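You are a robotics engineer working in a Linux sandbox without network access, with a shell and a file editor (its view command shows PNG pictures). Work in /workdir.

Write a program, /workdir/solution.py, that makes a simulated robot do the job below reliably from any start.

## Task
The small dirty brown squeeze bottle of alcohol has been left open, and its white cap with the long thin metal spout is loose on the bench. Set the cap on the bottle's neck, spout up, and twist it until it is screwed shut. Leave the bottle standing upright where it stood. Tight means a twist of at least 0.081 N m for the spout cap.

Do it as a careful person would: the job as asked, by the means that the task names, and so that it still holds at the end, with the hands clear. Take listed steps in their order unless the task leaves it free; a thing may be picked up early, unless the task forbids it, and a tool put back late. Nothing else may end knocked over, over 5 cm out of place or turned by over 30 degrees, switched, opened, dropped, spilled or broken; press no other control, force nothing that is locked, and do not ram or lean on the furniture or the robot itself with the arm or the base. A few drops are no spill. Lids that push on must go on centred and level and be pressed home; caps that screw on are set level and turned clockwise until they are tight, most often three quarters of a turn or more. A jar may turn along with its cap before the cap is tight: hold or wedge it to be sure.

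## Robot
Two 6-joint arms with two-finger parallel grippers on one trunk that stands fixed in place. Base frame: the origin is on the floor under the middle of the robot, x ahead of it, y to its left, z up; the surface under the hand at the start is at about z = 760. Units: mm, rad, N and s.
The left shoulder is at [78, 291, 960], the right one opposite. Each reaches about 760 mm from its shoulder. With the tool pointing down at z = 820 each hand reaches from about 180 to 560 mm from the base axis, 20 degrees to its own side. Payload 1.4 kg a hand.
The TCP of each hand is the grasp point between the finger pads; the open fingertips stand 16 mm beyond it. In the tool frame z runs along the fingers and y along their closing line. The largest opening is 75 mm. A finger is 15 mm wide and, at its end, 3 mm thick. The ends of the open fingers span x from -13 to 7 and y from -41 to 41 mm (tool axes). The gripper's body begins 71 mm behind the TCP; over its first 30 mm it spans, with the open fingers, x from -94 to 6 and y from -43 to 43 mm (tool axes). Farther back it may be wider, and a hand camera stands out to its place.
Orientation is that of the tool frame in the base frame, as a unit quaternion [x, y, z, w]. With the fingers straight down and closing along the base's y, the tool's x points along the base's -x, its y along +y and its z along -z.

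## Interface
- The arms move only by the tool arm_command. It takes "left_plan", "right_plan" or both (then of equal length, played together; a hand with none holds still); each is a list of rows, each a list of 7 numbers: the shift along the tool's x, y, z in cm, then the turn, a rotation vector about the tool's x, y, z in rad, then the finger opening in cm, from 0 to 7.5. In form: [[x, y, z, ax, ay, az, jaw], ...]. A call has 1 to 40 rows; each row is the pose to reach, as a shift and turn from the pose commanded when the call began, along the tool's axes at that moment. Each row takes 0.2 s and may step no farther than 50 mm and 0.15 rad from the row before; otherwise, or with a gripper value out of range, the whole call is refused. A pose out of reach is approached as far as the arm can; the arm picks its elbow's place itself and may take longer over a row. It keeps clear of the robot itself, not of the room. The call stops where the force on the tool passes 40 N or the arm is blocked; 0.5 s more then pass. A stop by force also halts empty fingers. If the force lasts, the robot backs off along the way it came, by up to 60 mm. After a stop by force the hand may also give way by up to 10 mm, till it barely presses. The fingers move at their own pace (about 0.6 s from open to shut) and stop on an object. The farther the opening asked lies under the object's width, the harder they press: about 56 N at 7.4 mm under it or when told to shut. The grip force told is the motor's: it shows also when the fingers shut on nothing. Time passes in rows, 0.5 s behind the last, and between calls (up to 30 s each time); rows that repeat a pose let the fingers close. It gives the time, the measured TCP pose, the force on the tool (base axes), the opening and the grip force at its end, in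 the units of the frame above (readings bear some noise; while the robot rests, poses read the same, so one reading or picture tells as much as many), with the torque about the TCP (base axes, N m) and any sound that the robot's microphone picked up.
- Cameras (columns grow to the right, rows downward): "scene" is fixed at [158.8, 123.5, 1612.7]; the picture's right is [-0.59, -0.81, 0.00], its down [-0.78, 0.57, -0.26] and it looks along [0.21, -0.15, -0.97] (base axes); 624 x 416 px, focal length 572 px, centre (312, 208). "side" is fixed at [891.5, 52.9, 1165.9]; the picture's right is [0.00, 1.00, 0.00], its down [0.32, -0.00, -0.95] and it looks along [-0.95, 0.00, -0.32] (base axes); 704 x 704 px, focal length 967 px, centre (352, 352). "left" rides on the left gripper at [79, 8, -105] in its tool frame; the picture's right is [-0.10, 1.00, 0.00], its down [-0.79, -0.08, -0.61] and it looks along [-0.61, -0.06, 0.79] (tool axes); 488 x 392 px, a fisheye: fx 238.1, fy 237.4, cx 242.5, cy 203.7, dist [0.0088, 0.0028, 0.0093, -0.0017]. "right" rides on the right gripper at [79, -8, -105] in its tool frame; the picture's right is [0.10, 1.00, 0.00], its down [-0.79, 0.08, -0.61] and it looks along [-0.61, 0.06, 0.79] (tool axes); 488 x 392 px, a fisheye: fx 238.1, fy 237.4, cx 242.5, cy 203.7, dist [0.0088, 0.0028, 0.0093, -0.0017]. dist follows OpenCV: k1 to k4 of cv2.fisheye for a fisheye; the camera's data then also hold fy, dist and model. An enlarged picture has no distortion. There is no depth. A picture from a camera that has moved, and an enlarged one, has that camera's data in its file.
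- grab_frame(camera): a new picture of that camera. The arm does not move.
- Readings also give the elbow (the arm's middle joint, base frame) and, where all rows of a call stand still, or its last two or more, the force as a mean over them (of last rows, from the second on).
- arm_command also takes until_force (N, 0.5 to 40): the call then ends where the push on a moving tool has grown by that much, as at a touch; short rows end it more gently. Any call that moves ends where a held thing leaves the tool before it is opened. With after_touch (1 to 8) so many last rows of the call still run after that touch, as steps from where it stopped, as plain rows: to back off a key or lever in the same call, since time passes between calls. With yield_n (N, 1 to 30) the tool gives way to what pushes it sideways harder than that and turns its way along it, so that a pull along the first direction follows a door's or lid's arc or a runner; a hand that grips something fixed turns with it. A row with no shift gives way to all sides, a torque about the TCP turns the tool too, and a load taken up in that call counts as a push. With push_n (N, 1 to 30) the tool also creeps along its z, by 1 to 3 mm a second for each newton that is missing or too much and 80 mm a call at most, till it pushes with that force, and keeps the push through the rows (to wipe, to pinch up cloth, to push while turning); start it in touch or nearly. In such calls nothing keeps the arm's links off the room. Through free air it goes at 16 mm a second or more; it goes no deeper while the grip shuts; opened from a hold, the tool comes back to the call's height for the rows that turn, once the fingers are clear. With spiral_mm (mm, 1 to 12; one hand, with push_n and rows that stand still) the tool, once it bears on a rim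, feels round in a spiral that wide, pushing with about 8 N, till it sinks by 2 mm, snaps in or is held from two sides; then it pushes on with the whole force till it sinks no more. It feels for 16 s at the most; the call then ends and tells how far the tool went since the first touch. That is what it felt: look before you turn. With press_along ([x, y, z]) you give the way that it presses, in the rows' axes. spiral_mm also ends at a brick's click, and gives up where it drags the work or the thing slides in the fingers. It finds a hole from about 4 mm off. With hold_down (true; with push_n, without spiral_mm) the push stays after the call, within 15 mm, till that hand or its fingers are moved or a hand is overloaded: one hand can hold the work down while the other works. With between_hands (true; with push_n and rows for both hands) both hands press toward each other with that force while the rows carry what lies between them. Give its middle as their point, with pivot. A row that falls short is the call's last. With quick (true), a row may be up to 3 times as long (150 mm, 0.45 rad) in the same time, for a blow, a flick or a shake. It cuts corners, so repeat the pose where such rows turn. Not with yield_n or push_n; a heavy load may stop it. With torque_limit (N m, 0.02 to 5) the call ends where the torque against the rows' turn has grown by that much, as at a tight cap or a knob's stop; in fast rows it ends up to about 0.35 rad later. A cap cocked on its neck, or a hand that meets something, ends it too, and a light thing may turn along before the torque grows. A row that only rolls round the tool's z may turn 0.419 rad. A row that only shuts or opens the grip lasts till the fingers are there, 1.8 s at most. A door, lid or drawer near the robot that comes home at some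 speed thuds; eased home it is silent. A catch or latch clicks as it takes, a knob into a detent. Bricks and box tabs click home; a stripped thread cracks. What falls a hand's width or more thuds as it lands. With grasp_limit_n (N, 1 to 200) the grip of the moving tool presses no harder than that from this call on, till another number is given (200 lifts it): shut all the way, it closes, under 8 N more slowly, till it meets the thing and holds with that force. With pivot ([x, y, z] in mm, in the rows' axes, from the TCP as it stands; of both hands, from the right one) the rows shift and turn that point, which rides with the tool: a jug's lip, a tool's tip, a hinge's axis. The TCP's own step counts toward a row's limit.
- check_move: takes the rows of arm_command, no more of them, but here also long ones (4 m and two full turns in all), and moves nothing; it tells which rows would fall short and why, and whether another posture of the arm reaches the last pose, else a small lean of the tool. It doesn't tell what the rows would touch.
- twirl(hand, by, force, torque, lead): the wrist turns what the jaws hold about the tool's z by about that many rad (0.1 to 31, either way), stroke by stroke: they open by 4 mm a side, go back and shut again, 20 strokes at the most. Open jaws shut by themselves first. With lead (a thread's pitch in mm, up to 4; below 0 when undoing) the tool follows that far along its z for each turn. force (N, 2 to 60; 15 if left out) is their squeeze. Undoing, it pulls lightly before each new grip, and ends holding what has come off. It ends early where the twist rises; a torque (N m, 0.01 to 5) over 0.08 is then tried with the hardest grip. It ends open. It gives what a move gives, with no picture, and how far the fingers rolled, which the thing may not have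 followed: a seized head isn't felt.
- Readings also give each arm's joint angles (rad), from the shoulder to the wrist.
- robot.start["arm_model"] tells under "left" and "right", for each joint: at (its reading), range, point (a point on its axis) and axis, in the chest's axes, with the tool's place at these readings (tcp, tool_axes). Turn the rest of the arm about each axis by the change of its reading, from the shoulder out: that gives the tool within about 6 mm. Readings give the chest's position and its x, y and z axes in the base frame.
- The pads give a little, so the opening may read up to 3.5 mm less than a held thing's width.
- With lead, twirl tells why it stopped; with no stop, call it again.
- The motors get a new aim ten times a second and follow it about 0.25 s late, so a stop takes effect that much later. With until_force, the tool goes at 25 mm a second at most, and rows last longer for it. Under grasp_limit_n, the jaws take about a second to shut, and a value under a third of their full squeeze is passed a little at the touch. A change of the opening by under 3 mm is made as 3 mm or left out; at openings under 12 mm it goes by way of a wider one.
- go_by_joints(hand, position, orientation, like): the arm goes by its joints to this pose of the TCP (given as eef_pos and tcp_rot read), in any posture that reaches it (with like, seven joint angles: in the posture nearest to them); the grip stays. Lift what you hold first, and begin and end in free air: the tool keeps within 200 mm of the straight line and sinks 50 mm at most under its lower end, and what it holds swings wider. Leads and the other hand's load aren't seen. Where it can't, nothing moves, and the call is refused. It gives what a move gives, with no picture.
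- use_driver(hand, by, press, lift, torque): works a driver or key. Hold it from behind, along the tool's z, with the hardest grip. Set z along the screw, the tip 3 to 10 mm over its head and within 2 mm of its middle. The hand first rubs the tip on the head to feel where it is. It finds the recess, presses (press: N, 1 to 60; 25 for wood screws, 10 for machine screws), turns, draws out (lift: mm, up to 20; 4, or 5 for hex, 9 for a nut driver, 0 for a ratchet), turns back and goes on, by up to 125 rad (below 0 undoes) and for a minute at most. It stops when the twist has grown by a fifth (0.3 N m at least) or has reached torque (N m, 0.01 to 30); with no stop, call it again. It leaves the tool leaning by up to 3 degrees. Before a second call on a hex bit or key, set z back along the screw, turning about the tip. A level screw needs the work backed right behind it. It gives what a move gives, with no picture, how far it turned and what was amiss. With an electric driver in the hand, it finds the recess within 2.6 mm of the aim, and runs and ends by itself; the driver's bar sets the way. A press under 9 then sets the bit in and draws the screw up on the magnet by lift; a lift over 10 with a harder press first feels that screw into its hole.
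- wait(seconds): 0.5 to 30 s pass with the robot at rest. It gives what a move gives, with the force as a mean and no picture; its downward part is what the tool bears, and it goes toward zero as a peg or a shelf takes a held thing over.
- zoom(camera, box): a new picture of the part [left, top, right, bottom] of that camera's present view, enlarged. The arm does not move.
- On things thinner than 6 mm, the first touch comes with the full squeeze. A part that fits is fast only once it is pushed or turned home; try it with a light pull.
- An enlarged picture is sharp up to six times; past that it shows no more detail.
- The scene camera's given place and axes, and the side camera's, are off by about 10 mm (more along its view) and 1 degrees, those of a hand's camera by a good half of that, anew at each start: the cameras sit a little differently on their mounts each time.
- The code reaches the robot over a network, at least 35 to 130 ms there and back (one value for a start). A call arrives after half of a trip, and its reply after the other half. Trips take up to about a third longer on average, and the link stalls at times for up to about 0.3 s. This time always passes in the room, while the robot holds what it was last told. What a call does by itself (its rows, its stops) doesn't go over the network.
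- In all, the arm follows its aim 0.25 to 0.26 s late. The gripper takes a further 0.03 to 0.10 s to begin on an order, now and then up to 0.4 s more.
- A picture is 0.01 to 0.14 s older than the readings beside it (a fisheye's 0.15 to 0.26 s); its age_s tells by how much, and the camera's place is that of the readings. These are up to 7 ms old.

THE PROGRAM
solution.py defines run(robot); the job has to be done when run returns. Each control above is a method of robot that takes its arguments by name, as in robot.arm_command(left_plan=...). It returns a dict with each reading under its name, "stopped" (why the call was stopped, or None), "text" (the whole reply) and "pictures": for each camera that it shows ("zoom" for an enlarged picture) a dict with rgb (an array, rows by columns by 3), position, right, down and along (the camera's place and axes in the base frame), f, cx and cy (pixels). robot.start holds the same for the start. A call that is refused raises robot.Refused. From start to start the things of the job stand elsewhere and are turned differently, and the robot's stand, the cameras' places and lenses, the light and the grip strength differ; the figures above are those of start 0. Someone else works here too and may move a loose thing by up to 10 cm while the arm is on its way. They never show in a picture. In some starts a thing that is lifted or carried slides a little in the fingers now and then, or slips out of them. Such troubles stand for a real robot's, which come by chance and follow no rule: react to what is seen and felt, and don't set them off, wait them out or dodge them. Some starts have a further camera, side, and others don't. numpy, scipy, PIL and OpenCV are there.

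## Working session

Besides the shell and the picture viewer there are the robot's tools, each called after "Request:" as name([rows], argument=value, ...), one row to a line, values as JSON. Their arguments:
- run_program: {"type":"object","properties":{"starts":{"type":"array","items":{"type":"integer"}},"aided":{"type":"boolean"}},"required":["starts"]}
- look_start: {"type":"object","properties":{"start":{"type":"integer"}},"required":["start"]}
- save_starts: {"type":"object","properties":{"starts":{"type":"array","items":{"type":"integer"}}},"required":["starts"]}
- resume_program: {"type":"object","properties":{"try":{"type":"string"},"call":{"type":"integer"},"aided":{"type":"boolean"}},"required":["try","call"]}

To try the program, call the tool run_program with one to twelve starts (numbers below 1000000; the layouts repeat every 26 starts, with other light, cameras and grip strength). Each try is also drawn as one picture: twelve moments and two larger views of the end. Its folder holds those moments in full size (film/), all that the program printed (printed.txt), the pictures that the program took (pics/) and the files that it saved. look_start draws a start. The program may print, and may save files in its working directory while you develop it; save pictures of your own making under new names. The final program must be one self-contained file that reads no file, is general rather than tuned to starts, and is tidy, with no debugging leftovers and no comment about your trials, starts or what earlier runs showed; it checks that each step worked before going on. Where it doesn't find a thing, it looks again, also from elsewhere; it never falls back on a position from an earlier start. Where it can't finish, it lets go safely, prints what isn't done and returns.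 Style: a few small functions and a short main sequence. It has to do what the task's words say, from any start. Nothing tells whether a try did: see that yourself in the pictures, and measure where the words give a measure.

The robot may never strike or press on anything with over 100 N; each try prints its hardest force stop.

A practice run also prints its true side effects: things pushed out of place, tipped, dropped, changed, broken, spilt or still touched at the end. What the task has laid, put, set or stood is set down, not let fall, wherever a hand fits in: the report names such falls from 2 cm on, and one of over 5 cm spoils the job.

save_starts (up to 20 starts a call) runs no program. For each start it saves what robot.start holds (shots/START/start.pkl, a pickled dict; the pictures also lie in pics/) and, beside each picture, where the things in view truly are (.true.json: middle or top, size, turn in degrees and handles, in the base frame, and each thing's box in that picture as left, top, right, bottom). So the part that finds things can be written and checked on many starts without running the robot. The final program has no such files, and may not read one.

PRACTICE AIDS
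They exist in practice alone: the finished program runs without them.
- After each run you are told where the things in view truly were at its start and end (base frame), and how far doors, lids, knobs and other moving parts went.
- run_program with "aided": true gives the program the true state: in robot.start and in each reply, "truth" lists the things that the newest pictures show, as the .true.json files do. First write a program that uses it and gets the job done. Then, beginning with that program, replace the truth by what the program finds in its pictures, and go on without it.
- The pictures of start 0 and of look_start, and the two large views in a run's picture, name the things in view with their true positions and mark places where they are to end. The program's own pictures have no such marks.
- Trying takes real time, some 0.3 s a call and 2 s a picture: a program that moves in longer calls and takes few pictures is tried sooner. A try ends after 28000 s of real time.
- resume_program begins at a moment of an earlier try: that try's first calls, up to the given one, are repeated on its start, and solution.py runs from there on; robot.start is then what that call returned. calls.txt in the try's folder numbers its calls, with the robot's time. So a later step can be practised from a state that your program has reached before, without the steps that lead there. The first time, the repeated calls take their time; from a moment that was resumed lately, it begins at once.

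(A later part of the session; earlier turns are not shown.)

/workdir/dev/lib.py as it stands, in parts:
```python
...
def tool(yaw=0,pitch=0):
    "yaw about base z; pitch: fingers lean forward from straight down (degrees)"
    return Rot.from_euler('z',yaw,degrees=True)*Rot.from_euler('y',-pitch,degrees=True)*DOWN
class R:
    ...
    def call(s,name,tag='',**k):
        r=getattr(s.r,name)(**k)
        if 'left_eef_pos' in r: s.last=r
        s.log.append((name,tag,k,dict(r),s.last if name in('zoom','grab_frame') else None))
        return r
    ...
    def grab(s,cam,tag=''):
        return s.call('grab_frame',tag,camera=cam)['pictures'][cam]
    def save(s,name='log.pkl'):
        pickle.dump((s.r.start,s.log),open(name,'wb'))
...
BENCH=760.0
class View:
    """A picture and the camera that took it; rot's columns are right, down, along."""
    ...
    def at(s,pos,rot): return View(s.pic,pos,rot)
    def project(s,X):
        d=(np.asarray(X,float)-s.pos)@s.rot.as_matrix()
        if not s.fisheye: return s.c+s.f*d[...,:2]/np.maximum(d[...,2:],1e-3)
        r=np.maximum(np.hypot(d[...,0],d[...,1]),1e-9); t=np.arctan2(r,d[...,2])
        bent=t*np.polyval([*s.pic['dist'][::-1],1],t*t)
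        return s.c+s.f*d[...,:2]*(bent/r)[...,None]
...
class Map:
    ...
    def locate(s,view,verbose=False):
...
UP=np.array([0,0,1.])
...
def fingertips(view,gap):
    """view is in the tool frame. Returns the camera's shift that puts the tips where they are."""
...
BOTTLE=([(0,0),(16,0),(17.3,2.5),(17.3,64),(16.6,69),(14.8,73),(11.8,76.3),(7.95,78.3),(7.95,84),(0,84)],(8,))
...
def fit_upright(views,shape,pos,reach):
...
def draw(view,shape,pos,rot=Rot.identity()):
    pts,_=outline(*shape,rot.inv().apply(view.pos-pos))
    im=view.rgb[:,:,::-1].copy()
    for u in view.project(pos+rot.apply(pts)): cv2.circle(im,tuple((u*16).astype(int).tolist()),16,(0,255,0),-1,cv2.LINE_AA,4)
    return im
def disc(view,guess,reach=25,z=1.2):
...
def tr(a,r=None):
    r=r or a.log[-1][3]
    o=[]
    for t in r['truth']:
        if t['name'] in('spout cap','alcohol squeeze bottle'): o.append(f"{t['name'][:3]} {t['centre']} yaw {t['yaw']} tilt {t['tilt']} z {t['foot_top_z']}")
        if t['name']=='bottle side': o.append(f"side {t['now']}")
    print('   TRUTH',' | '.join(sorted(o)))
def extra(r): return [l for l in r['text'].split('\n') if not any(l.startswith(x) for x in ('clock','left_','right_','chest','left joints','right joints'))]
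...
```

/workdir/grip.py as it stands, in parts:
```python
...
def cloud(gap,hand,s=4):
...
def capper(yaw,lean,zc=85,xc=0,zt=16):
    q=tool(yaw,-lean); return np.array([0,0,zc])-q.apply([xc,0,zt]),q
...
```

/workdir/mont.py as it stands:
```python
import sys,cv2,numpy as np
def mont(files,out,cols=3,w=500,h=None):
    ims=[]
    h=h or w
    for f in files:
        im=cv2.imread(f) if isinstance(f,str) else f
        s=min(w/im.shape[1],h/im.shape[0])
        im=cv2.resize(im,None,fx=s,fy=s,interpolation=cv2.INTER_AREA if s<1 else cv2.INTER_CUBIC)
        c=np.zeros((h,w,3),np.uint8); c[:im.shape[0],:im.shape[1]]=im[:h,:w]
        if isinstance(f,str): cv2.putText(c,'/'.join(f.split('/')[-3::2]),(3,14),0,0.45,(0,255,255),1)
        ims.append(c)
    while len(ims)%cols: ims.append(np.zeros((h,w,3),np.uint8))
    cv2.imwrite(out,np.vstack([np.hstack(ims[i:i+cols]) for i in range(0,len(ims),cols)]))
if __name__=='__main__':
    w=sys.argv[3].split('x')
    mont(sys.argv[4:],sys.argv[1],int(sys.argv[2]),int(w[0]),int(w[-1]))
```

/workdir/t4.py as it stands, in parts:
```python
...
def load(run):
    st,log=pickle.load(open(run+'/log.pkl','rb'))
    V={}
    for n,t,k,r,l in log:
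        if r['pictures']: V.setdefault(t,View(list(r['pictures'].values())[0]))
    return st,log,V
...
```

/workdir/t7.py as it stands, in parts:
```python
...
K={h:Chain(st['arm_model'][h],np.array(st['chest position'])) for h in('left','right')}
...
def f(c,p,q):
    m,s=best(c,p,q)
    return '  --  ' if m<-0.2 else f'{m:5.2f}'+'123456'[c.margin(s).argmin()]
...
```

Request:
resume_program(try="008_start22", call=34, aided=true)

```text
start 22: the program ran to its end; ended at 59 s after 24 calls; force stops 0; side effects: alcohol bottle/cap is still touched; picture: runs/010_start22/film.png
truly, at the start (base frame, mm): alcohol squeeze bottle middle [423.0, -181.0, 802.0], turned -88.0 degrees; bottle side middle [424.0, -195.0, 797.0], slid to -0.0 (shut 0.0, open 5.0); spout cap middle [360.0, 10.0, 782.0], turned 90.0 degrees; star screwdriver middle [547.0, 74.0, 822.0], turned 90.0 degrees; flat screwdriver middle [547.0, 98.0, 822.0], turned 90.0 degrees; three-wing screwdriver middle [547.0, 122.0, 822.0], turned 90.0 degrees; screwdriver rack middle [545.0, 85.0, 794.0], turned 90.0 degrees; bit case lid middle [581.0, -315.0, 780.0], turned to -0.0 degrees (shut 0.0, open 110.0); customer phone middle [585.0, -195.0, 764.0], turned 92.0 degrees; bit case middle [580.0, -315.0, 769.0], turned 90.0 degrees; solder reel middle [560.0, -420.0, 774.0], turned 110.0 degrees; customer phone middle [582.0, -108.0, 764.0], turned 88.0 degrees; replacement battery middle [585.0, -20.0, 762.0], turned 93.0 degrees; jar lid middle [675.0, -290.0, 832.0], turned 100.0 degrees; bottle cap middle [610.0, 215.0, 872.0], turned 30.0 degrees; waste solvent jar middle [675.0, -290.0, 797.0], turned 100.0 degrees
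truly, at the end (base frame, mm): alcohol squeeze bottle middle [436.0, -164.0, 803.0], turned -115.0 degrees; spout cap middle [439.0, -163.0, 869.0], turned -12.0 degrees; bottle side middle [430.0, -177.0, 798.0], slid to -0.0 (shut 0.0, open 5.0); customer phone middle [585.0, -195.0, 764.0], turned 92.0 degrees; customer phone middle [582.0, -108.0, 764.0], turned 88.0 degrees; replacement battery middle [585.0, -20.0, 762.0], turned 93.0 degrees; screwdriver rack middle [545.0, 85.0, 794.0], turned 90.0 degrees; flat screwdriver middle [547.0, 98.0, 822.0], turned 90.0 degrees; bit case lid middle [581.0, -315.0, 780.0], turned to -0.0 degrees (shut 0.0, open 110.0); bit case middle [580.0, -315.0, 769.0], turned 90.0 degrees; three-wing screwdriver middle [547.0, 122.0, 822.0], turned 90.0 degrees; jar lid middle [675.0, -290.0, 832.0], turned 100.0 degrees; waste solvent jar middle [675.0, -290.0, 797.0], turned 100.0 degrees; opening pick middle [671.0, -21.0, 761.0], turned 130.0 degrees; opening pick middle [666.0, 13.0, 761.0], turned -160.0 degrees; steel dish middle [695.0, -95.0, 771.0], turned 90.0 degrees
truly, parts that move: bottle side slides from 0 (shut) to 5 (open) mm: -0 at the start, -0 to -0 on the way, -0 at the end; bit case lid turns from 0 (shut) to 110 (open) degrees: -0 at the start, -0 to -0 on the way, -0 at the end
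q [1.23 0.03 2.45] z [ -0.14   0.08 -57.3 ]
look left  109 p [413.1  -57.47 845.73] dp [ 4.6  12.83 -1.17] dq [0.26 1.47 0.74] z [  7.69 -46.13 -33.11]
settle 0.5/-0.4/0.2
[0.286, 0.656, 0.0, 1.422, 1.068, 1.588, 0.33]
   TRUTH alc [421.0, -182.0, 802.0] yaw -88.0 tilt 1 z [760.0, 844.0] | side -0.0 | spo [421.0, -181.0, 870.0] yaw 90.0 tilt 1 z [847.0, 892.0]
[  0.37  -0.39 104.73] [4.6, -0.2, 17.9] [-0.09, 0.19, 0.03] 18.0 57.4 0.585 48.0 []
   TRUTH alc [421.0, -182.0, 802.0] yaw -88.0 tilt 0 z [760.0, 844.0] | side -0.0 | spo [421.0, -182.0, 870.0] yaw 74.0 tilt 1 z [847.0, 892.0]
[  0.97  -0.59 103.13] [0.9, -3.2, 22.2] [-0.15, 0.13, 0.04] 18.3 56.9 0.859 49.8 []
   TRUTH alc [421.0, -182.0, 802.0] yaw -88.0 tilt 0 z [760.0, 844.0] | side -0.0 | spo [421.0, -182.0, 869.0] yaw 56.0 tilt 0 z [847.0, 892.0]
[  2.07  -1.29 102.43] [-3.5, -2.7, 24.6] [-0.2, 0.1, 0.06] 18.3 56.2 1.127 51.5 []
   TRUTH alc [422.0, -182.0, 802.0] yaw -88.0 tilt 0 z [760.0, 844.0] | side -0.0 | spo [422.0, -182.0, 869.0] yaw 39.0 tilt 1 z [847.0, 892.0]
[  3.57  -0.39 102.13] [-3.3, -4.3, 25.6] [-0.2, 0.12, 0.07] 18.3 56.7 1.419 53.3 []
   TRUTH alc [423.0, -180.0, 802.0] yaw -89.0 tilt 2 z [760.0, 845.0] | side -0.0 | spo [424.0, -180.0, 869.0] yaw 22.0 tilt 2 z [847.0, 892.0]
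[  6.77   4.11 101.63] [-4.1, -3.5, 25.8] [-0.21, 0.22, 0.06] 18.0 57.0 1.721 55.1 []
   TRUTH alc [426.0, -174.0, 803.0] yaw -100.0 tilt 2 z [760.0, 846.0] | side -0.0 | spo [428.0, -174.0, 869.0] yaw 5.0 tilt 2 z [847.0, 892.0]
[ 15.57  13.11 101.33] [-3.5, -3.2, 24.3] [-0.17, 0.24, 0.06] 18.0 57.1 2.033 56.8 []
   TRUTH alc [435.0, -164.0, 803.0] yaw -114.0 tilt 3 z [759.0, 846.0] | side -0.0 | spo [438.0, -163.0, 870.0] yaw -11.0 tilt 2 z [847.0, 892.0]
[ 15.87  13.01 101.23] [-4.1, -2.2, 24.2] [-0.15, 0.28, 0.05] 18.0 56.5 2.033 57.8 ['right hand out of reach, approached as far as the arm can: row 1 (row 1: joint 6 at its end (1 is at the shoulder); short by 0.0 mm and 0.087 rad)']
   TRUTH alc [435.0, -164.0, 803.0] yaw -114.0 tilt 3 z [759.0, 846.0] | side -0.0 | spo [438.0, -163.0, 870.0] yaw -11.0 tilt 2 z [847.0, 892.0]
[ 16.47  12.71 101.33] [-3.9, -1.7, 24.5] [-0.16, 0.26, 0.07] 18.0 56.9 2.039 58.8 ['right hand out of reach, approached as far as the arm can: row 1 (row 1: joint 6 at its end (1 is at the shoulder); short by 0.0 mm and 0.087 rad)']
   TRUTH alc [436.0, -164.0, 803.0] yaw -115.0 tilt 3 z [760.0, 846.0] | side -0.0 | spo [439.0, -163.0, 869.0] yaw -12.0 tilt 2 z [847.0, 892.0]
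```

```bash
cd /workdir; cat > t8.py <<'E'
from t7 import *
H=cloud(34,'right'); Cc=cloud(28,'left')
for phi,h,t in ((-45,48,7),(-50,55,7),(-55,61,5)):
    q=tool(180,phi); W=np.array([-t,0,h])+q.apply(H); T=cKDTree(W)
    print('holder',phi,h,'ground',W[:,2].min().round(0),'   rel yaw',*[f'{y:4d}' for y in range(-105,31,15)])
    for lean in (0,10,20,30,45):
        out=[]
        for yaw in range(-105,31,15):
            p2,q2=capper(yaw,lean,xc=0 if lean<=0 else -3)
            out.append(T.query(p2+q2.apply(Cc),distance_upper_bound=60)[0].min())
        print(f'   lean {lean:2d}',' '*27,' '.join(f'{min(o,60):4.0f}' for o in out))
for B in ([380,-40],[400,0],[420,40],[440,0],[440,60],[400,-80],[460,60]):
    print(B)
    for phi,h in ((-45,808),(-55,821)):
        o=[]
        for psi in range(60,141,10):
            q=tool(psi+180,phi); d=np.array([np.cos(np.radians(psi)),np.sin(np.radians(psi)),0])
            o.append(f'{psi:4d}:'+f(K['right'],np.array([*B,h])-7*d,q))
        print('  holdR',phi,' '.join(o))
    for lean in (0,10,20,30):
        o=[]
        for yaw in range(-10,101,15):
            p,q=capper(yaw,lean); o.append(f'{yaw:4d}:'+f(K['left'],p+[*B,760],q))
        print(f'  capL {lean:3d}',' '.join(o))
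E
python3 t8.py
```

```text
holder -45 48 ground 13.0    rel yaw -105  -90  -75  -60  -45  -30  -15    0   15   30
   lean  0                                1    1    1    2    2    1    2    2    2    2
   lean 10                                1    2   12   10    6    6    6    6    6    7
   lean 20                                4   13   16   14   10   10   10   10   10   11
   lean 30                                7   13   15   16   16   18   19   22   19   18
   lean 45                                1    8   13   15   16   18   21   24   21   18
holder -50 55 ground 11.0    rel yaw -105  -90  -75  -60  -45  -30  -15    0   15   30
   lean  0                                1    1    2   10    4    1    1    2    1    7
   lean 10                                1    5   15   14   10    4    4    4    4   11
   lean 20                                7   13   14   13   14   10    9    9    8    7
   lean 30                                7   11   13   13   14   15   16   19   16   15
   lean 45                                1    7   11   12   13   15   18   20   18   15
holder -55 61 ground 9.0    rel yaw -105  -90  -75  -60  -45  -30  -15    0   15   30
   lean  0                                2    1    5   10    7    1    1    2    2    9
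   lean 10                                2    7   12   11   10    5    1    1    2    6
   lean 20                                9   10   10   10   10   11   11   11    9   10
   lean 30                                5    8    9   10   10   11   13   15   13   11
   lean 45                                1    3    7    8    9   11   13   15   13   11
[380, -40]
  holdR -45   60:  --     70:  --     80:-0.206   90: 0.066  100: 0.316  110: 0.566  120: 0.644  130: 0.384  140: 0.124
  holdR -55   60:  --     70:  --     80:  --     90: 0.036  100: 0.336  110: 0.585  120: 0.514  130: 0.194  140:-0.124
  capL   0  -10: 0.154    5: 0.214   20: 0.264   35: 0.314   50: 0.354   65: 0.206   80:-0.076   95:  --  
  capL  10  -10:  --      5:  --     20: 0.074   35: 0.244   50: 0.384   65: 0.266   80:-0.026   95:  --  
  capL  20  -10:  --      5:  --     20:  --     35: 0.144   50: 0.384   65: 0.326   80: 0.036   95:  --  
  capL  30  -10:  --      5:  --     20:  --     35:-0.014   50: 0.374   65: 0.376   80: 0.056   95:  --  
[400, 0]
  holdR -45   60:  --     70:  --     80:  --     90:-0.056  100: 0.206  110: 0.466  120: 0.614  130: 0.304  140:-0.074
  holdR -55   60:  --     70:  --     80:  --     90:-0.116  100: 0.196  110: 0.506  120: 0.514  130: 0.114  140:  --  
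  capL   0  -10: 0.234    5: 0.264   20: 0.314   35: 0.354   50: 0.394   65: 0.306   80: 0.036   95:  --  
  capL  10  -10:  --      5:-0.104   20: 0.114   35: 0.254   50: 0.384   65: 0.366   80: 0.096   95:  --  
  capL  20  -10:  --      5:  --     20:  --     35: 0.124   50: 0.354   65: 0.436   80: 0.146   95:-0.166
  capL  30  -10:  --      5:  --     20:  --     35:-0.064   50: 0.304   65: 0.496   80: 0.186   95:-0.156
[420, 40]
  holdR -45   60:  --     70:  --     80:  --     90:-0.146  100: 0.116  110: 0.366  120: 0.544  130: 0.134  140:  --  
  holdR -55   60:  --     70:  --     80:  --     90:  --    100: 0.086  110: 0.386  120: 0.474  130:  --    140:  --  
  capL   0  -10: 0.274    5: 0.304   20: 0.334   35: 0.374   50: 0.404   65: 0.406   80: 0.136   95:-0.146
  capL  10  -10:  --      5:-0.044   20: 0.114   35: 0.244   50: 0.374   65: 0.476   80: 0.206   95:-0.096
  capL  20  -10:  --      5:  --     20:  --     35: 0.094   50: 0.314   65: 0.514   80: 0.256   95:-0.056
  capL  30  -10:  --      5:  --     20:  --     35:-0.154   50: 0.224   65: 0.514   80: 0.316   95:-0.026
[440, 0]
  holdR -45   60:  --     70:  --     80:  --     90:-0.006  100: 0.256  110: 0.506  120: 0.404  130:-0.114  140:  --  
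  holdR -55   60:  --     70:  --     80:  --     90:-0.056  100: 0.246  110: 0.556  120: 0.274  130:  --    140:  --  
  capL   0  -10:  --      5:-0.074   20: 0.104   35: 0.184   50: 0.254   65: 0.314   80: 0.086   95:-0.206
  capL  10  -10:  --      5:  --     20:  --     35:-0.014   50: 0.224   65: 0.374   80: 0.146   95:-0.156
  capL  20  -10:  --      5:  --     20:  --     35:  --     50: 0.164   65: 0.424   80: 0.186   95:-0.116
  capL  30  -10:  --      5:  --     20:  --     35:  --     50: 0.074   65: 0.454   80: 0.226   95:-0.106
[440, 60]
  holdR -45   60:  --     70:  --     80:  --     90:-0.166  100: 0.086  110: 0.336  120: 0.424  130:  --    140:  --  
  holdR -55   60:  --     70:  --     80:  --     90:  --    100: 0.046  110: 0.346  120: 0.344  130:  --    140:  --  
  capL   0  -10: 0.234    5: 0.264   20: 0.304   35: 0.344   50: 0.384   65: 0.424   80: 0.196   95:-0.086
  capL  10  -10:  --      5:  --     20: 0.044   35: 0.194   50: 0.324   65: 0.444   80: 0.266   95:-0.026
  capL  20  -10:  --      5:  --     20:  --     35:-0.024   50: 0.244   65: 0.454   80: 0.326   95: 0.026
  capL  30  -10:  --      5:  --     20:  --     35:  --     50: 0.124   65: 0.434   80: 0.386   95: 0.066
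[400, -80]
  holdR -45   60:  --     70:  --     80:-0.036   90: 0.236  100: 0.486  110: 0.726  120: 0.494  130: 0.254  140: 0.004
  holdR -55   60:  --     70:  --     80:-0.076   90: 0.236  100: 0.546  110: 0.605  120: 0.334  130: 0.034  140:  --  
  capL   0  -10:  --      5:  --     20:  --     35:-0.074   50: 0.134   65: 0.176   80:-0.116   95:  --  
  capL  10  -10:  --      5:  --     20:  --     35:  --     50: 0.184   65: 0.226   80:-0.066   95:  --  
  capL  20  -10:  --      5:  --     20:  --     35:  --     50: 0.204   65: 0.276   80:-0.026   95:  --  
  capL  30  -10:  --      5:  --     20:  --     35:  --     50: 0.204   65: 0.316   80:-0.006   95:  --  
[460, 60]
  holdR -45   60:  --     70:  --     80:  --     90:-0.146  100: 0.116  110: 0.366  120: 0.194  130:  --    140:  --  
  holdR -55   60:  --     70:  --     80:  --     90:  --    100: 0.076  110: 0.376  120:  --    130:  --    140:  --  
  capL   0  -10: 0.114    5: 0.154   20: 0.214   35: 0.264   50: 0.314   65: 0.354   80: 0.216   95:-0.066
  capL  10  -10:  --      5:  --     20:  --     35: 0.064   50: 0.234   65: 0.374   80: 0.286   95:-0.006
  capL  20  -10:  --      5:  --     20:  --     35:  --     50: 0.134   65: 0.374   80: 0.346   95: 0.046
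  capL  30  -10:  --      5:  --     20:  --     35:  --     50:-0.034   65: 0.354   80: 0.396   95: 0.076
```

```bash
cd /workdir; cat > t9.py <<'E'
from t7 import *
H=cloud(34,'right'); H=H[H[:,2]<-25]
for gap,zc,name in ((28,82,'disc'),(12,100,'spout')):
  Cc=cloud(gap,'left')
  for phi,h,t in ((-45,48,5),(-48,52,5),(-52,57,5)):
    q=tool(180,phi); W=np.array([-t,0,h])+q.apply(H); T=cKDTree(W)
    print(name,'holder',phi,h,'ground',W[:,2].min().round(0),'rel yaw',*[f'{y:4d}' for y in range(-90,1,10)])
    for lean in (10,15,20,25,30):
        out=[]
        for yaw in range(-90,1,10):
            p2,q2=capper(yaw,lean,zc=zc,xc=-3)
            out.append(T.query(p2+q2.apply(Cc),distance_upper_bound=60)[0].min())
        print(f'   lean {lean:2d}',' '*29,' '.join(f'{min(o,60):4.0f}' for o in out))
import json,glob
for n in range(26):
    T={t['name']:t for t in json.load(open(glob.glob(f'shots/{n}/pics/*side*.true.json')[0]))} if 0 else None
for B in [(403,17),(519,-34),(510,-193),(464,-200),(497,-229),(378,-40),(423,-181),(389,-109),(560,-100),(330,-100),(560,-280),(420,110),(500,100)]:
    az=np.degrees(np.arctan2(B[1]+291,B[0]-78)); o=[]
    for d in range(45,91,5):
        psi=az+d; q=tool(psi+180,-48); dd=np.array([np.cos(np.radians(psi)),np.sin(np.radians(psi)),0])
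        o.append(f'{d}:'+f(K['right'],np.array([*B,812])-5*dd,q))
    print(B,round(az),*o)
for C in [(360,-40),(360,60),(460,-40),(460,60),(410,10),(510,-40),(460,-120),(310,0)]:
  for z in (790,890):
    az=np.degrees(np.arctan2(C[1]-291,C[0]-78)); o=[]
    for d in range(70,121,10):
        o.append(f'{d}:'+f(K['left'],np.array([*C,z]),tool(az+d,-20)))
    print('capL',C,z,round(az),*o)
E
python3 t9.py
```

```text
disc holder -45 48 ground 13.0 rel yaw  -90  -80  -70  -60  -50  -40  -30  -20  -10    0
   lean 10                                  3   10   10    7    3    3    3    3    3    3
   lean 15                                  9   13   13   10    8    8    7    7    7    7
   lean 20                                 12   13   13   11    7    7    7    7    7    9
   lean 25                                 11   12   13   13   13   12   11   11   11   11
   lean 30                                 10   11   12   13   13   13   14   15   16   18
disc holder -48 52 ground 12.0 rel yaw  -90  -80  -70  -60  -50  -40  -30  -20  -10    0
   lean 10                                  4   12   12   10    7    2    2    2    1    3
   lean 15                                 12   12   12   12   11    5    3    4    5    7
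   lean 20                                 11   12   12   12   11    7    6    5    5    5
   lean 25                                 10   11   11   11   11   12   13   12   12   12
   lean 30                                  9   10   11   11   11   12   13   14   15   17
disc holder -52 57 ground 10.0 rel yaw  -90  -80  -70  -60  -50  -40  -30  -20  -10    0
   lean 10                                  7   11   11   11   10    7    2    1    2    3
   lean 15                                 10   11   10   10   10    7    2    1    1    1
   lean 20                                  9   10   10   10   10   11    8    7    7    7
   lean 25                                  8    9   10   10   10   11   11   11   12   14
   lean 30                                  7    8    9   10   10   11   11   12   13   15
spout holder -45 48 ground 13.0 rel yaw  -90  -80  -70  -60  -50  -40  -30  -20  -10    0
   lean 10                                  2    4    9   10   11   12   13   14   15   16
   lean 15                                  4   10   15   18   19   20   21   22   23   24
   lean 20                                 10   16   21   24   25   25   25   25   25   25
   lean 25                                 16   22   26   30   29   28   28   28   28   28
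   lean 30                                 22   27   30   30   30   31   31   31   31   32
spout holder -48 52 ground 12.0 rel yaw  -90  -80  -70  -60  -50  -40  -30  -20  -10    0
   lean 10                                  2    5   11   14   16   18   19   19   19   19
   lean 15                                  6   11   17   22   22   19   19   19   20   21
   lean 20                                 12   18   23   28   25   23   23   22   22   22
   lean 25                                 19   24   29   29   29   30   29   28   28   28
   lean 30                                 24   28   29   29   29   30   30   30   31   31
spout holder -52 57 ground 10.0 rel yaw  -90  -80  -70  -60  -50  -40  -30  -20  -10    0
   lean 10                                  3   10   15   20   23   17   13   13   13   15
   lean 15                                 10   15   21   26   25   20   18   17   16   16
   lean 20                                 15   21   27   28   28   26   25   24   23   23
   lean 25                                 21   27   28   28   28   28   29   29   29   29
   lean 30                                 26   27   28   28   28   28   29   29   29   30
(403, 17) 43 45:-0.166 50:-0.036 55: 0.106 60: 0.246 65: 0.376 70: 0.506 75: 0.636 80: 0.484 85: 0.304 90: 0.114
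(519, -34) 30 45:  --   50:-0.106 55: 0.036 60: 0.166 65: 0.296 70: 0.426 75: 0.434 80: 0.064 85:  --   90:  --  
(510, -193) 13 45:-0.186 50:-0.066 55: 0.076 60: 0.216 65: 0.346 70: 0.476 75: 0.606 80: 0.544 85: 0.374 90: 0.194
(464, -200) 13 45:-0.136 50:-0.006 55: 0.136 60: 0.276 65: 0.406 70: 0.536 75: 0.666 80: 0.654 85: 0.504 90: 0.364
(497, -229) 8 45:-0.176 50:-0.046 55: 0.096 60: 0.226 65: 0.366 70: 0.496 75: 0.626 80: 0.594 85: 0.444 90: 0.284
(378, -40) 40 45:-0.096 50: 0.046 55: 0.176 60: 0.316 65: 0.446 70: 0.576 75: 0.706 80: 0.624 85: 0.484 90: 0.354
(423, -181) 18 45:-0.086 50: 0.066 55: 0.196 60: 0.336 65: 0.466 70: 0.596 75: 0.715 80: 0.704 85: 0.574 90: 0.454
(389, -109) 30 45:-0.066 50: 0.086 55: 0.216 60: 0.356 65: 0.486 70: 0.616 75: 0.715 80: 0.694 85: 0.564 90: 0.434
(560, -100) 22 45:  --   50:-0.116 55: 0.016 60: 0.146 65: 0.276 70: 0.416 75: 0.404 80:  --   85:  --   90:  --  
(330, -100) 37 45: 0.046 50: 0.186 55: 0.326 60: 0.456 65: 0.586 70: 0.706 75: 0.735 80: 0.734 85: 0.624 90: 0.514
(560, -280) 1 45:  --   50:-0.106 55: 0.026 60: 0.156 65: 0.296 70: 0.426 75: 0.556 80: 0.414 85: 0.184 90:  --  
(420, 110) 50 45:  --   50:-0.096 55: 0.036 60: 0.166 65: 0.296 70: 0.436 75: 0.254 80:  --   85:  --   90:  --  
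(500, 100) 43 45:  --   50:-0.136 55:-0.016 60: 0.126 65: 0.256 70:  --   75:  --   80:  --   85:  --   90:  --  
capL (360, -40) 790 -50 70: 0.244 80: 0.394 90: 0.534 100: 0.556 110: 0.376 120: 0.176
capL (360, -40) 890 -50 70:-0.134 80: 0.074 90: 0.234 100: 0.374 110: 0.376 120: 0.176
capL (360, 60) 790 -39 70: 0.524 80: 0.634 90: 0.744 100: 0.596 110: 0.406 120: 0.216
capL (360, 60) 890 -39 70: 0.224 80: 0.324 90: 0.424 100: 0.524 110: 0.406 120: 0.216
capL (460, -40) 790 -41 70:  --   80:  --   90:  --   100: 0.364 110: 0.336 120: 0.136
capL (460, -40) 890 -41 70:  --   80:  --   90:  --   100:  --   110: 0.244 120: 0.136
capL (460, 60) 790 -31 70: 0.164 80: 0.344 90: 0.494 100: 0.536 110: 0.346 120: 0.156
capL (460, 60) 890 -31 70:  --   80: 0.004 90: 0.194 100: 0.344 110: 0.346 120: 0.156
capL (410, 10) 790 -40 70: 0.244 80: 0.394 90: 0.534 100: 0.556 110: 0.366 120: 0.166
capL (410, 10) 890 -40 70:-0.134 80: 0.074 90: 0.234 100: 0.374 110: 0.366 120: 0.166
capL (510, -40) 790 -37 70:  --   80:  --   90:  --   100:  --   110: 0.194 120: 0.126
capL (510, -40) 890 -37 70:  --   80:  --   90:  --   100:  --   110:  --   120: 0.126
capL (460, -120) 790 -47 70:  --   80:  --   90:  --   100:  --   110:  --   120: 0.126
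capL (460, -120) 890 -47 70:  --   80:  --   90:  --   100:  --   110:  --   120:  --  
capL (310, 0) 790 -51 70: 0.504 80: 0.614 90: 0.724 100: 0.606 110: 0.416 120: 0.226
capL (310, 0) 890 -51 70: 0.204 80: 0.304 90: 0.404 100: 0.514 110: 0.416 120: 0.226
```

```bash
cd /workdir; cat > dev/hand2.py <<'E'
class Hand2:
    def __init__(s,a,name):
        s.a=a; s.name=name; s.dp=np.zeros(3); s.dq=Rot.identity(); s.jaw=7.5
        p,q=s.read(); v=View(a.r.start['pictures'][name])
        s.nominal=(q.inv().apply(v.pos-p),q.inv()*v.rot); s.mount=s.nominal
    def read(s): return s.a.pose(s.name)
    def get(s,k): return s.a.last[s.name+'_'+k]
    def pose(s):
        p,q=s.read(); return p+s.dp,s.dq*q
    def camera(s,pic):
        p,q=s.pose(); return View(pic,p+q.apply(s.mount[0]),q*s.mount[1])
    def look(s,M,tag=''):
        v=M.locate(s.camera(s.a.grab(s.name,tag)))
        if v is None: print('look',s.name,tag,'FAILED'); return
        q=v.rot*s.mount[1].inv(); p=v.pos-q.apply(s.mount[0])
        s.dp=p-s.read()[0]; s.dq=q*s.read()[1].inv()
        print('look',s.name[0],tag,v.n,'p',p.round(1),'dp',s.dp.round(1),'dq',np.degrees(s.dq.as_rotvec()).round(1))
        return v
    def zoom(s,X,half,tag=''):
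        return s.camera(s.a.zoom(s.name,s.camera(s.a.r.start['pictures'][s.name]).project(X),half,tag))
    def calibrate(s):
        p,q=s.pose()
        v=s.zoom(p+q.apply([3,0,16]),95,'tips'+s.name)
        s.mount=fingertips(v.at(*s.nominal),s.get('finger_gap'))
        print('mount',s.mount[0]-s.nominal[0])
    def play(s,rows,tag='',**k):
        r=s.a.call('arm_command',tag,**{s.name+'_plan':[[float(x) for x in row] for row in rows]},**k)
        x=[l for l in extra(r) if l]
        if x: print('   !',s.name,tag,x)
        return r
    def shift(s,d,w=(0,0,0),jaw=None,step=30,astep=0.12,hold=0,tag='',**k):
        if jaw is not None: s.jaw=jaw
        inv=s.pose()[1].inv(); d=inv.apply(d); w=inv.apply(w)
        n=max(1,int(np.ceil(max(np.linalg.norm(d)/step,np.linalg.norm(w)/astep))))
        rows=[[*(d*i/n/10),*(w*i/n),s.jaw] for i in range(1,n+1)]
        return s.play(rows+[rows[-1]]*hold,tag,**k)
    def go(s,p,q,gain=1.0,**k):
        P,Q=s.pose(); return s.shift(gain*(np.array(p)-P),gain*(q*Q.inv()).as_rotvec(),**k)
    def settle(s,p,q,tol=0.8,ztol=2,n=8,gain=0.9):
        out=[]
        for i in range(n):
            P,Q=s.pose(); e=p-P; w=(q*Q.inv()).as_rotvec()
            out.append(f'{np.hypot(*e[:2]):.1f}/{e[2]:.1f}/{np.degrees(np.linalg.norm(w)):.1f}')
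            if np.hypot(*e[:2])<tol and abs(e[2])<ztol and np.linalg.norm(w)<0.015: break
            s.go(p,q,gain)
        print('settle',s.name[0],*out)
    def grip(s,jaw,force=None,hold=5):
        k={} if force is None else dict(grasp_limit_n=force)
        r=s.shift([0,0,0],jaw=jaw,hold=hold,**k)
        print('grip',s.name[0],s.get('finger_gap'),s.get('grip_force'))
def az(p,side): return np.degrees(np.arctan2(p[1]-291*side,p[0]-78))
def hold_pose(B,back=5,up=52):
    psi=az(B,-1)+68; d=np.array([np.cos(np.radians(psi)),np.sin(np.radians(psi)),0])
    return np.array([B[0],B[1],BENCH+up])-back*d,tool(psi+180,-48)
def restore2(robot,run,n):
    st,log=pickle.load(open(f'/workdir/runs/{run}/log.pkl','rb'))
    class P:
        start=st
        def __getattr__(s,k): return getattr(robot,k)
    a=R(P()); hs=Hand2(a,'right'),Hand2(a,'left')
    for name,t,k,r,_ in log[:n]:
        if 'left_eef_pos' in r: a.last=r
        for h in hs:
            if name=='arm_command' and h.name+'_plan' in k: h.jaw=k[h.name+'_plan'][-1][6]
    a.log=list(log[:n]); V={}
    for name,t,k,r,l in log[:n]:
        if r['pictures']: V[t]=View(list(r['pictures'].values())[0])
    M=Map([V['clear']])
    for h in hs:
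        if 'tips'+h.name in V: h.mount=fingertips(V['tips'+h.name].at(*h.nominal),74.9)
    return a,M,hs
E
cat dev/base.py dev/loc.py dev/kin.py dev/hand.py dev/hand2.py > dev/lib.py
cat > dev/e7.py <<'E'
def run(robot):
    a=R(robot)
    try: exp(a,robot)
    finally: a.save()
def exp(a,robot):
    h=Hand2(a,'right'); g=Hand2(a,'left')
    g.go([250,330,1000],tool()); h.go([250,-330,1000],tool())
    sc=View(a.grab('scene','clear')); M=Map([sc])
    T={t['name']:np.array(t['centre']) for t in a.log[-1][3]['truth']}
    C,B=T['spout cap'],T['alcohol squeeze bottle']; B[2]=760
    zs=View(a.zoom('scene',sc.project(B+40*UP),(78,52),'Bs'))
    B,s=fit_upright([zs],BOTTLE,B,24)
    C,r=disc(View(a.zoom('scene',sc.project(C),(52,35),'Cs')),C,30)
    print('B',B,'C',C)
    q=tool(az(C,1)+103,-25)
    g.go(C+110*UP,q)
    g.look(M,'a'); g.calibrate()
    g.go(C+70*UP,q,jaw=4.0)
    g.look(M,'b'); g.zoom(C+10*UP,50,'Cz')
    g.settle(C+32*UP,q)
    g.look(M,'c'); g.settle(C+32*UP,q)
    g.grip(0,30); g.zoom(C+10*UP,50,'Cg'); tr(a)
    W=np.array([410,10,760.])
    g.go(W+[-20,130,70],tool(60,-25),step=15)
    g.look(M,'w');g.zoom(g.pose()[0]-20*UP,50,'Cw'); tr(a)
    p,q=hold_pose(B,70,95); h.go(p+60*UP,q); h.go(p,q)
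    h.look(M,'ha'); h.calibrate()
    p,q=hold_pose(B,35,65); h.go(p,q); h.look(M,'hb')
    v=h.zoom(B+60*UP,80,'Bz'); B1,s=fit_upright([v],BOTTLE,B,6); print('B',B,B1,s); cv2.imwrite('b1.png',draw(v,BOTTLE,B1))
    p,q=hold_pose(B1); h.settle(p,q); h.look(M,'hc'); h.settle(p,q)
    h.grip(0,12,8); h.zoom(B+60*UP,80,'Bg'); tr(a)
    h.shift(15*UP,step=5); h.look(M,'hd'); tr(a)
    p,q=hold_pose(W); h.go(p+10*UP,q,step=10); h.look(M,'he'); tr(a)
    h.settle(p,q); h.look(M,'hf'); tr(a)
    v=h.zoom(W+60*UP,80,'Wz'); W1,s=fit_upright([v],BOTTLE,W,6); print('W',W1,s); cv2.imwrite('b2.png',draw(v,BOTTLE,W1))
    q=tool(55,-25)
    g.go(W1+[0,80,140],q); g.look(M,'ga')
    g.go(W1+[0,0,137],q,step=10); g.look(M,'gb')
    g.settle(W1+130*UP,q); g.look(M,'gc')
    g.zoom(W1+90*UP,50,'Gz'); h.zoom(W1+90*UP,50,'Hz'); tr(a)
    a.zoom('side',View(robot.start['pictures']['side']).project(W1+100*UP),160,'side')
    print(len(a.log))
E
cat dev/lib.py dev/e7.py > solution.py
```

```text
(no output)
```

Request:
run_program(starts=[1], aided=true)

```text
start 1: the program ran to its end; ended at 69 s after 70 calls; force stops 0; side effects: alcohol bottle is still touched; bottle wall is still touched; alcohol bottle/cap is still touched; picture: runs/011_start1/film.png
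truly, at the start (base frame, mm): alcohol squeeze bottle middle [415.0, -72.0, 802.0], turned 49.0 degrees; spout cap middle [360.0, -40.0, 782.0], turned 90.0 degrees; bottle side middle [424.0, -61.0, 797.0], slid to -0.0 (shut 0.0, open 5.0); flat screwdriver middle [547.0, 48.0, 822.0], turned 90.0 degrees; three-wing screwdriver middle [547.0, 72.0, 822.0], turned 90.0 degrees; star screwdriver middle [547.0, 24.0, 822.0], turned 90.0 degrees; screwdriver rack middle [545.0, 35.0, 794.0], turned 90.0 degrees; customer phone middle [585.0, -245.0, 764.0], turned 92.0 degrees; customer phone middle [582.0, -158.0, 764.0], turned 88.0 degrees; bit case lid middle [581.0, -365.0, 780.0], turned to -0.0 degrees (shut 0.0, open 110.0); bit case middle [580.0, -365.0, 769.0], turned 90.0 degrees; bottle cap middle [610.0, 165.0, 872.0], turned 30.0 degrees; replacement battery middle [585.0, -70.0, 762.0], turned 93.0 degrees; alcohol refill bottle middle [610.0, 165.0, 817.0], turned 30.0 degrees; jar lid middle [675.0, -340.0, 832.0], turned 100.0 degrees; solder reel middle [560.0, -470.0, 774.0], turned 110.0 degrees
truly, at the end (base frame, mm): alcohol squeeze bottle middle [397.0, 11.0, 802.0], turned 60.0 degrees; spout cap middle [395.0, 8.0, 877.0], turned 90.0 degrees; bottle side middle [404.0, 22.0, 797.0], slid to 1.1 (shut 0.0, open 5.0); screwdriver rack middle [545.0, 35.0, 794.0], turned 90.0 degrees; star screwdriver middle [547.0, 24.0, 822.0], turned 90.0 degrees; flat screwdriver middle [547.0, 48.0, 822.0], turned 90.0 degrees; three-wing screwdriver middle [547.0, 72.0, 822.0], turned 90.0 degrees; replacement battery middle [585.0, -70.0, 762.0], turned 93.0 degrees; parts tray middle [640.0, 55.0, 767.0], turned 90.0 degrees; customer phone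 middle [582.0, -158.0, 764.0], turned 88.0 degrees; bottle cap middle [610.0, 165.0, 872.0], turned 30.0 degrees; alcohol refill bottle middle [610.0, 165.0, 817.0], turned 30.0 degrees; opening pick middle [666.0, -37.0, 761.0], turned -160.0 degrees; opening pick middle [671.0, -71.0, 761.0], turned 130.0 degrees; nylon spudger middle [708.0, -9.0, 762.0], turned 93.0 degrees; customer phone middle [585.0, -245.0, 764.0], turned 92.0 degrees
truly, parts that move: bottle side slides from 0 (shut) to 5 (open) mm: -0 at the start, -0 to 1.1 on the way, 1.1 at the end; bit case lid turns from 0 (shut) to 110 (open) degrees: -0 at the start, -0 to -0 on the way, -0 at the end
52.8 846.5] dp [16.2 -3.6  4.2] dq [ 5.   3.2 -5.7]
settle l 13.3/-54.5/11.9 8.7/0.0/2.6 3.1/5.0/0.8 2.3/3.0/0.5 3.1/1.2/0.8 0.4/-1.2/0.2
look l c 166 p [371.8 -39.6 791.8] dp [16.3 -3.6  2.8] dq [ 4.1  3.8 -5.8]
settle l 0.4/0.2/1.0 3.0/-0.9/0.5 2.5/-1.0/0.6 0.4/-0.3/0.1
grip l 3.3 31.8
   TRUTH alc [415.0, -72.0, 802.0] yaw 49.0 tilt 0 z [760.0, 844.0] | side -0.0 | spo [360.0, -40.0, 782.0] yaw 90.0 tilt 0 z [760.0, 805.0]
look l w 246 p [372.4 140.1 821.2] dp [18.6 -4.5  5.3] dq [ 3.4  4.4 -6.1]
   TRUTH alc [415.0, -72.0, 802.0] yaw 49.0 tilt 0 z [760.0, 844.0] | side -0.0 | spo [356.0, 137.0, 811.0] yaw 94.0 tilt 1 z [788.0, 834.0]
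look r ha 254 p [ 449.8 -140.9  848.2] dp [11.4  0.1 -7.7] dq [-0.1 -0.3 -0.5]
mount [-4.81 -1.01 11.48]
look r hb 232 p [ 432.7 -111.1  834. ] dp [12.5 -5.   3.1] dq [-0.3 -0.  -0.7]
B [426.69 -72.44 760.  ] [427.06 -72.72 760.  ] 0.38870776
settle r 33.8/-22.0/0.7 3.0/-4.7/0.3 0.4/-2.1/0.2 1.0/0.1/0.1 1.6/2.6/0.7 0.3/2.5/0.3 0.4/2.3/0.3 2.1/2.8/0.5
look r hc 213 p [426.3 -77.1 808.8] dp [12.1 -4.2  2.2] dq [-0.3  0.1 -0.7]
settle r 1.7/3.2/0.3 0.6/-0.3/0.2
grip r 33.7 14.7
   TRUTH alc [415.0, -72.0, 802.0] yaw 50.0 tilt 0 z [760.0, 844.0] | side 1.0 | spo [356.0, 138.0, 811.0] yaw 94.0 tilt 1 z [789.0, 834.0]
look r hd 249 p [427.1 -77.4 825.9] dp [12.1 -4.   2.3] dq [-0.2 -0.  -0.6]
   TRUTH alc [414.0, -72.0, 814.0] yaw 50.0 tilt 0 z [772.0, 857.0] | side 1.0 | spo [356.0, 138.0, 811.0] yaw 94.0 tilt 1 z [789.0, 834.0]
look r he 251 p [415.3   3.4 829.7] dp [13.5 -4.2  1.4] dq [-0.5 -0.1 -0.8]
   TRUTH alc [402.0, 8.0, 818.0] yaw 60.0 tilt 1 z [776.0, 861.0] | side 1.1 | spo [356.0, 138.0, 811.0] yaw 94.0 tilt 1 z [789.0, 834.0]
settle r 4.0/-17.7/1.5 1.9/-1.9/0.5 2.0/-1.4/0.5 1.5/-1.3/0.3 1.3/-1.3/0.5 1.2/-1.4/0.6 1.2/-1.2/0.6 0.9/-1.1/0.6
look r hf 249 p [410.8   6.3 813.4] dp [13.4 -3.8  1.7] dq [-0.5 -0.1 -0.8]
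   TRUTH alc [397.0, 11.0, 802.0] yaw 60.0 tilt 0 z [760.0, 844.0] | side 1.1 | spo [356.0, 138.0, 812.0] yaw 94.0 tilt 1 z [789.0, 834.0]
W [409.34  10.44 760.  ] 0.40910664
look l ga 222 p [406.6 101.4 908.9] dp [18.6 -2.7  6.5] dq [ 3.6  3.8 -5.6]
look l gb 219 p [418.8  11.1 906.9] dp [17.1 -3.   5.4] dq [ 3.9  4.  -5.7]
settle l 9.4/-16.9/0.5 3.3/0.7/0.5 0.8/4.8/0.7 1.2/3.4/0.3 0.4/0.6/0.2
look l gc 200 p [409.7   9.9 888.7] dp [17.2 -3.8  4.7] dq [ 4.   4.  -5.8]
   TRUTH alc [397.0, 11.0, 802.0] yaw 60.0 tilt 0 z [760.0, 844.0] | side 1.1 | spo [395.0, 8.0, 877.0] yaw 90.0 tilt 1 z [855.0, 900.0]
70
```

```bash
cd /workdir; head -12 runs/011_start1/printed.txt; ls runs/011_start1/pics; python3 - <<'E'
import pickle,cv2,numpy as np
from mont import mont
st,log=pickle.load(open('runs/011_start1/log.pkl','rb'))
fs=[]
for n,t,k,r,_ in log:
    if t in('Cz','Cg','Cw','Bg','Gz','Hz','side','gc','hf','tipsright','tipsleft'):
        cv2.imwrite(f'v/x_{t}.png',list(r['pictures'].values())[0]['rgb'][:,:,::-1]); fs.append(f'v/x_{t}.png')
print(fs)
E
python3 mont.py v/m.png 4 400x400 v/x_{Cz,Cg,Cw,Bg,Gz,Hz,side,gc,hf,tipsright,tipsleft}.png runs/011_start1/b2.png
```

```text
B [426.69 -72.44 760.  ] C [371.51 -39.93 760.  ]
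look l a 274 p [386.8 -31.6 865.8] dp [16.3  6.8 -8.9] dq [3.6 2.  7.1]
mount [-9.85  2.75  9.5 ]
look l b 292 p [374.8 -52.8 846.5] dp [16.2 -3.6  4.2] dq [ 5.   3.2 -5.7]
settle l 13.3/-54.5/11.9 8.7/0.0/2.6 3.1/5.0/0.8 2.3/3.0/0.5 3.1/1.2/0.8 0.4/-1.2/0.2
look l c 166 p [371.8 -39.6 791.8] dp [16.3 -3.6  2.8] dq [ 4.1  3.8 -5.8]
settle l 0.4/0.2/1.0 3.0/-0.9/0.5 2.5/-1.0/0.6 0.4/-0.3/0.1
grip l 3.3 31.8
   TRUTH alc [415.0, -72.0, 802.0] yaw 49.0 tilt 0 z [760.0, 844.0] | side -0.0 | spo [360.0, -40.0, 782.0] yaw 90.0 tilt 0 z [760.0, 805.0]
look l w 246 p [372.4 140.1 821.2] dp [18.6 -4.5  5.3] dq [ 3.4  4.4 -6.1]
   TRUTH alc [415.0, -72.0, 802.0] yaw 49.0 tilt 0 z [760.0, 844.0] | side -0.0 | spo [356.0, 137.0, 811.0] yaw 94.0 tilt 1 z [788.0, 834.0]
look r ha 254 p [ 449.8 -140.9  848.2] dp [11.4  0.1 -7.7] dq [-0.1 -0.3 -0.5]
000_left.json
000_left.png
000_right.json
000_right.png
000_scene.json
000_scene.png
000_side.json
000_side.png
003_scene.json
003_scene.png
004_zoom.json
004_zoom.png
005_zoom.json
005_zoom.png
007_left.json
007_left.png
008_zoom.json
008_zoom.png
011_left.json
011_left.png
012_zoom.json
012_zoom.png
019_left.json
019_left.png
025_zoom.json
025_zoom.png
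027_left.json
027_left.png
028_zoom.json
028_zoom.png
032_right.json
032_right.png
033_zoom.json
033_zoom.png
035_right.json
035_right.png
036_zoom.json
036_zoom.png
047_right.json
047_right.png
051_zoom.json
051_zoom.png
053_right.json
053_right.png
055_right.json
055_right.png
066_right.json
066_right.png
067_zoom.json
067_zoom.png
069_left.json
069_left.png
072_left.json
072_left.png
077_left.json
077_left.png
078_zoom.json
078_zoom.png
079_zoom.json
079_zoom.png
080_zoom.json
080_zoom.png
['v/x_tipsleft.png', 'v/x_Cz.png', 'v/x_Cg.png', 'v/x_Cw.png', 'v/x_tipsright.png', 'v/x_Bg.png', 'v/x_hf.png', 'v/x_gc.png', 'v/x_Gz.png', 'v/x_Hz.png', 'v/x_side.png']
```

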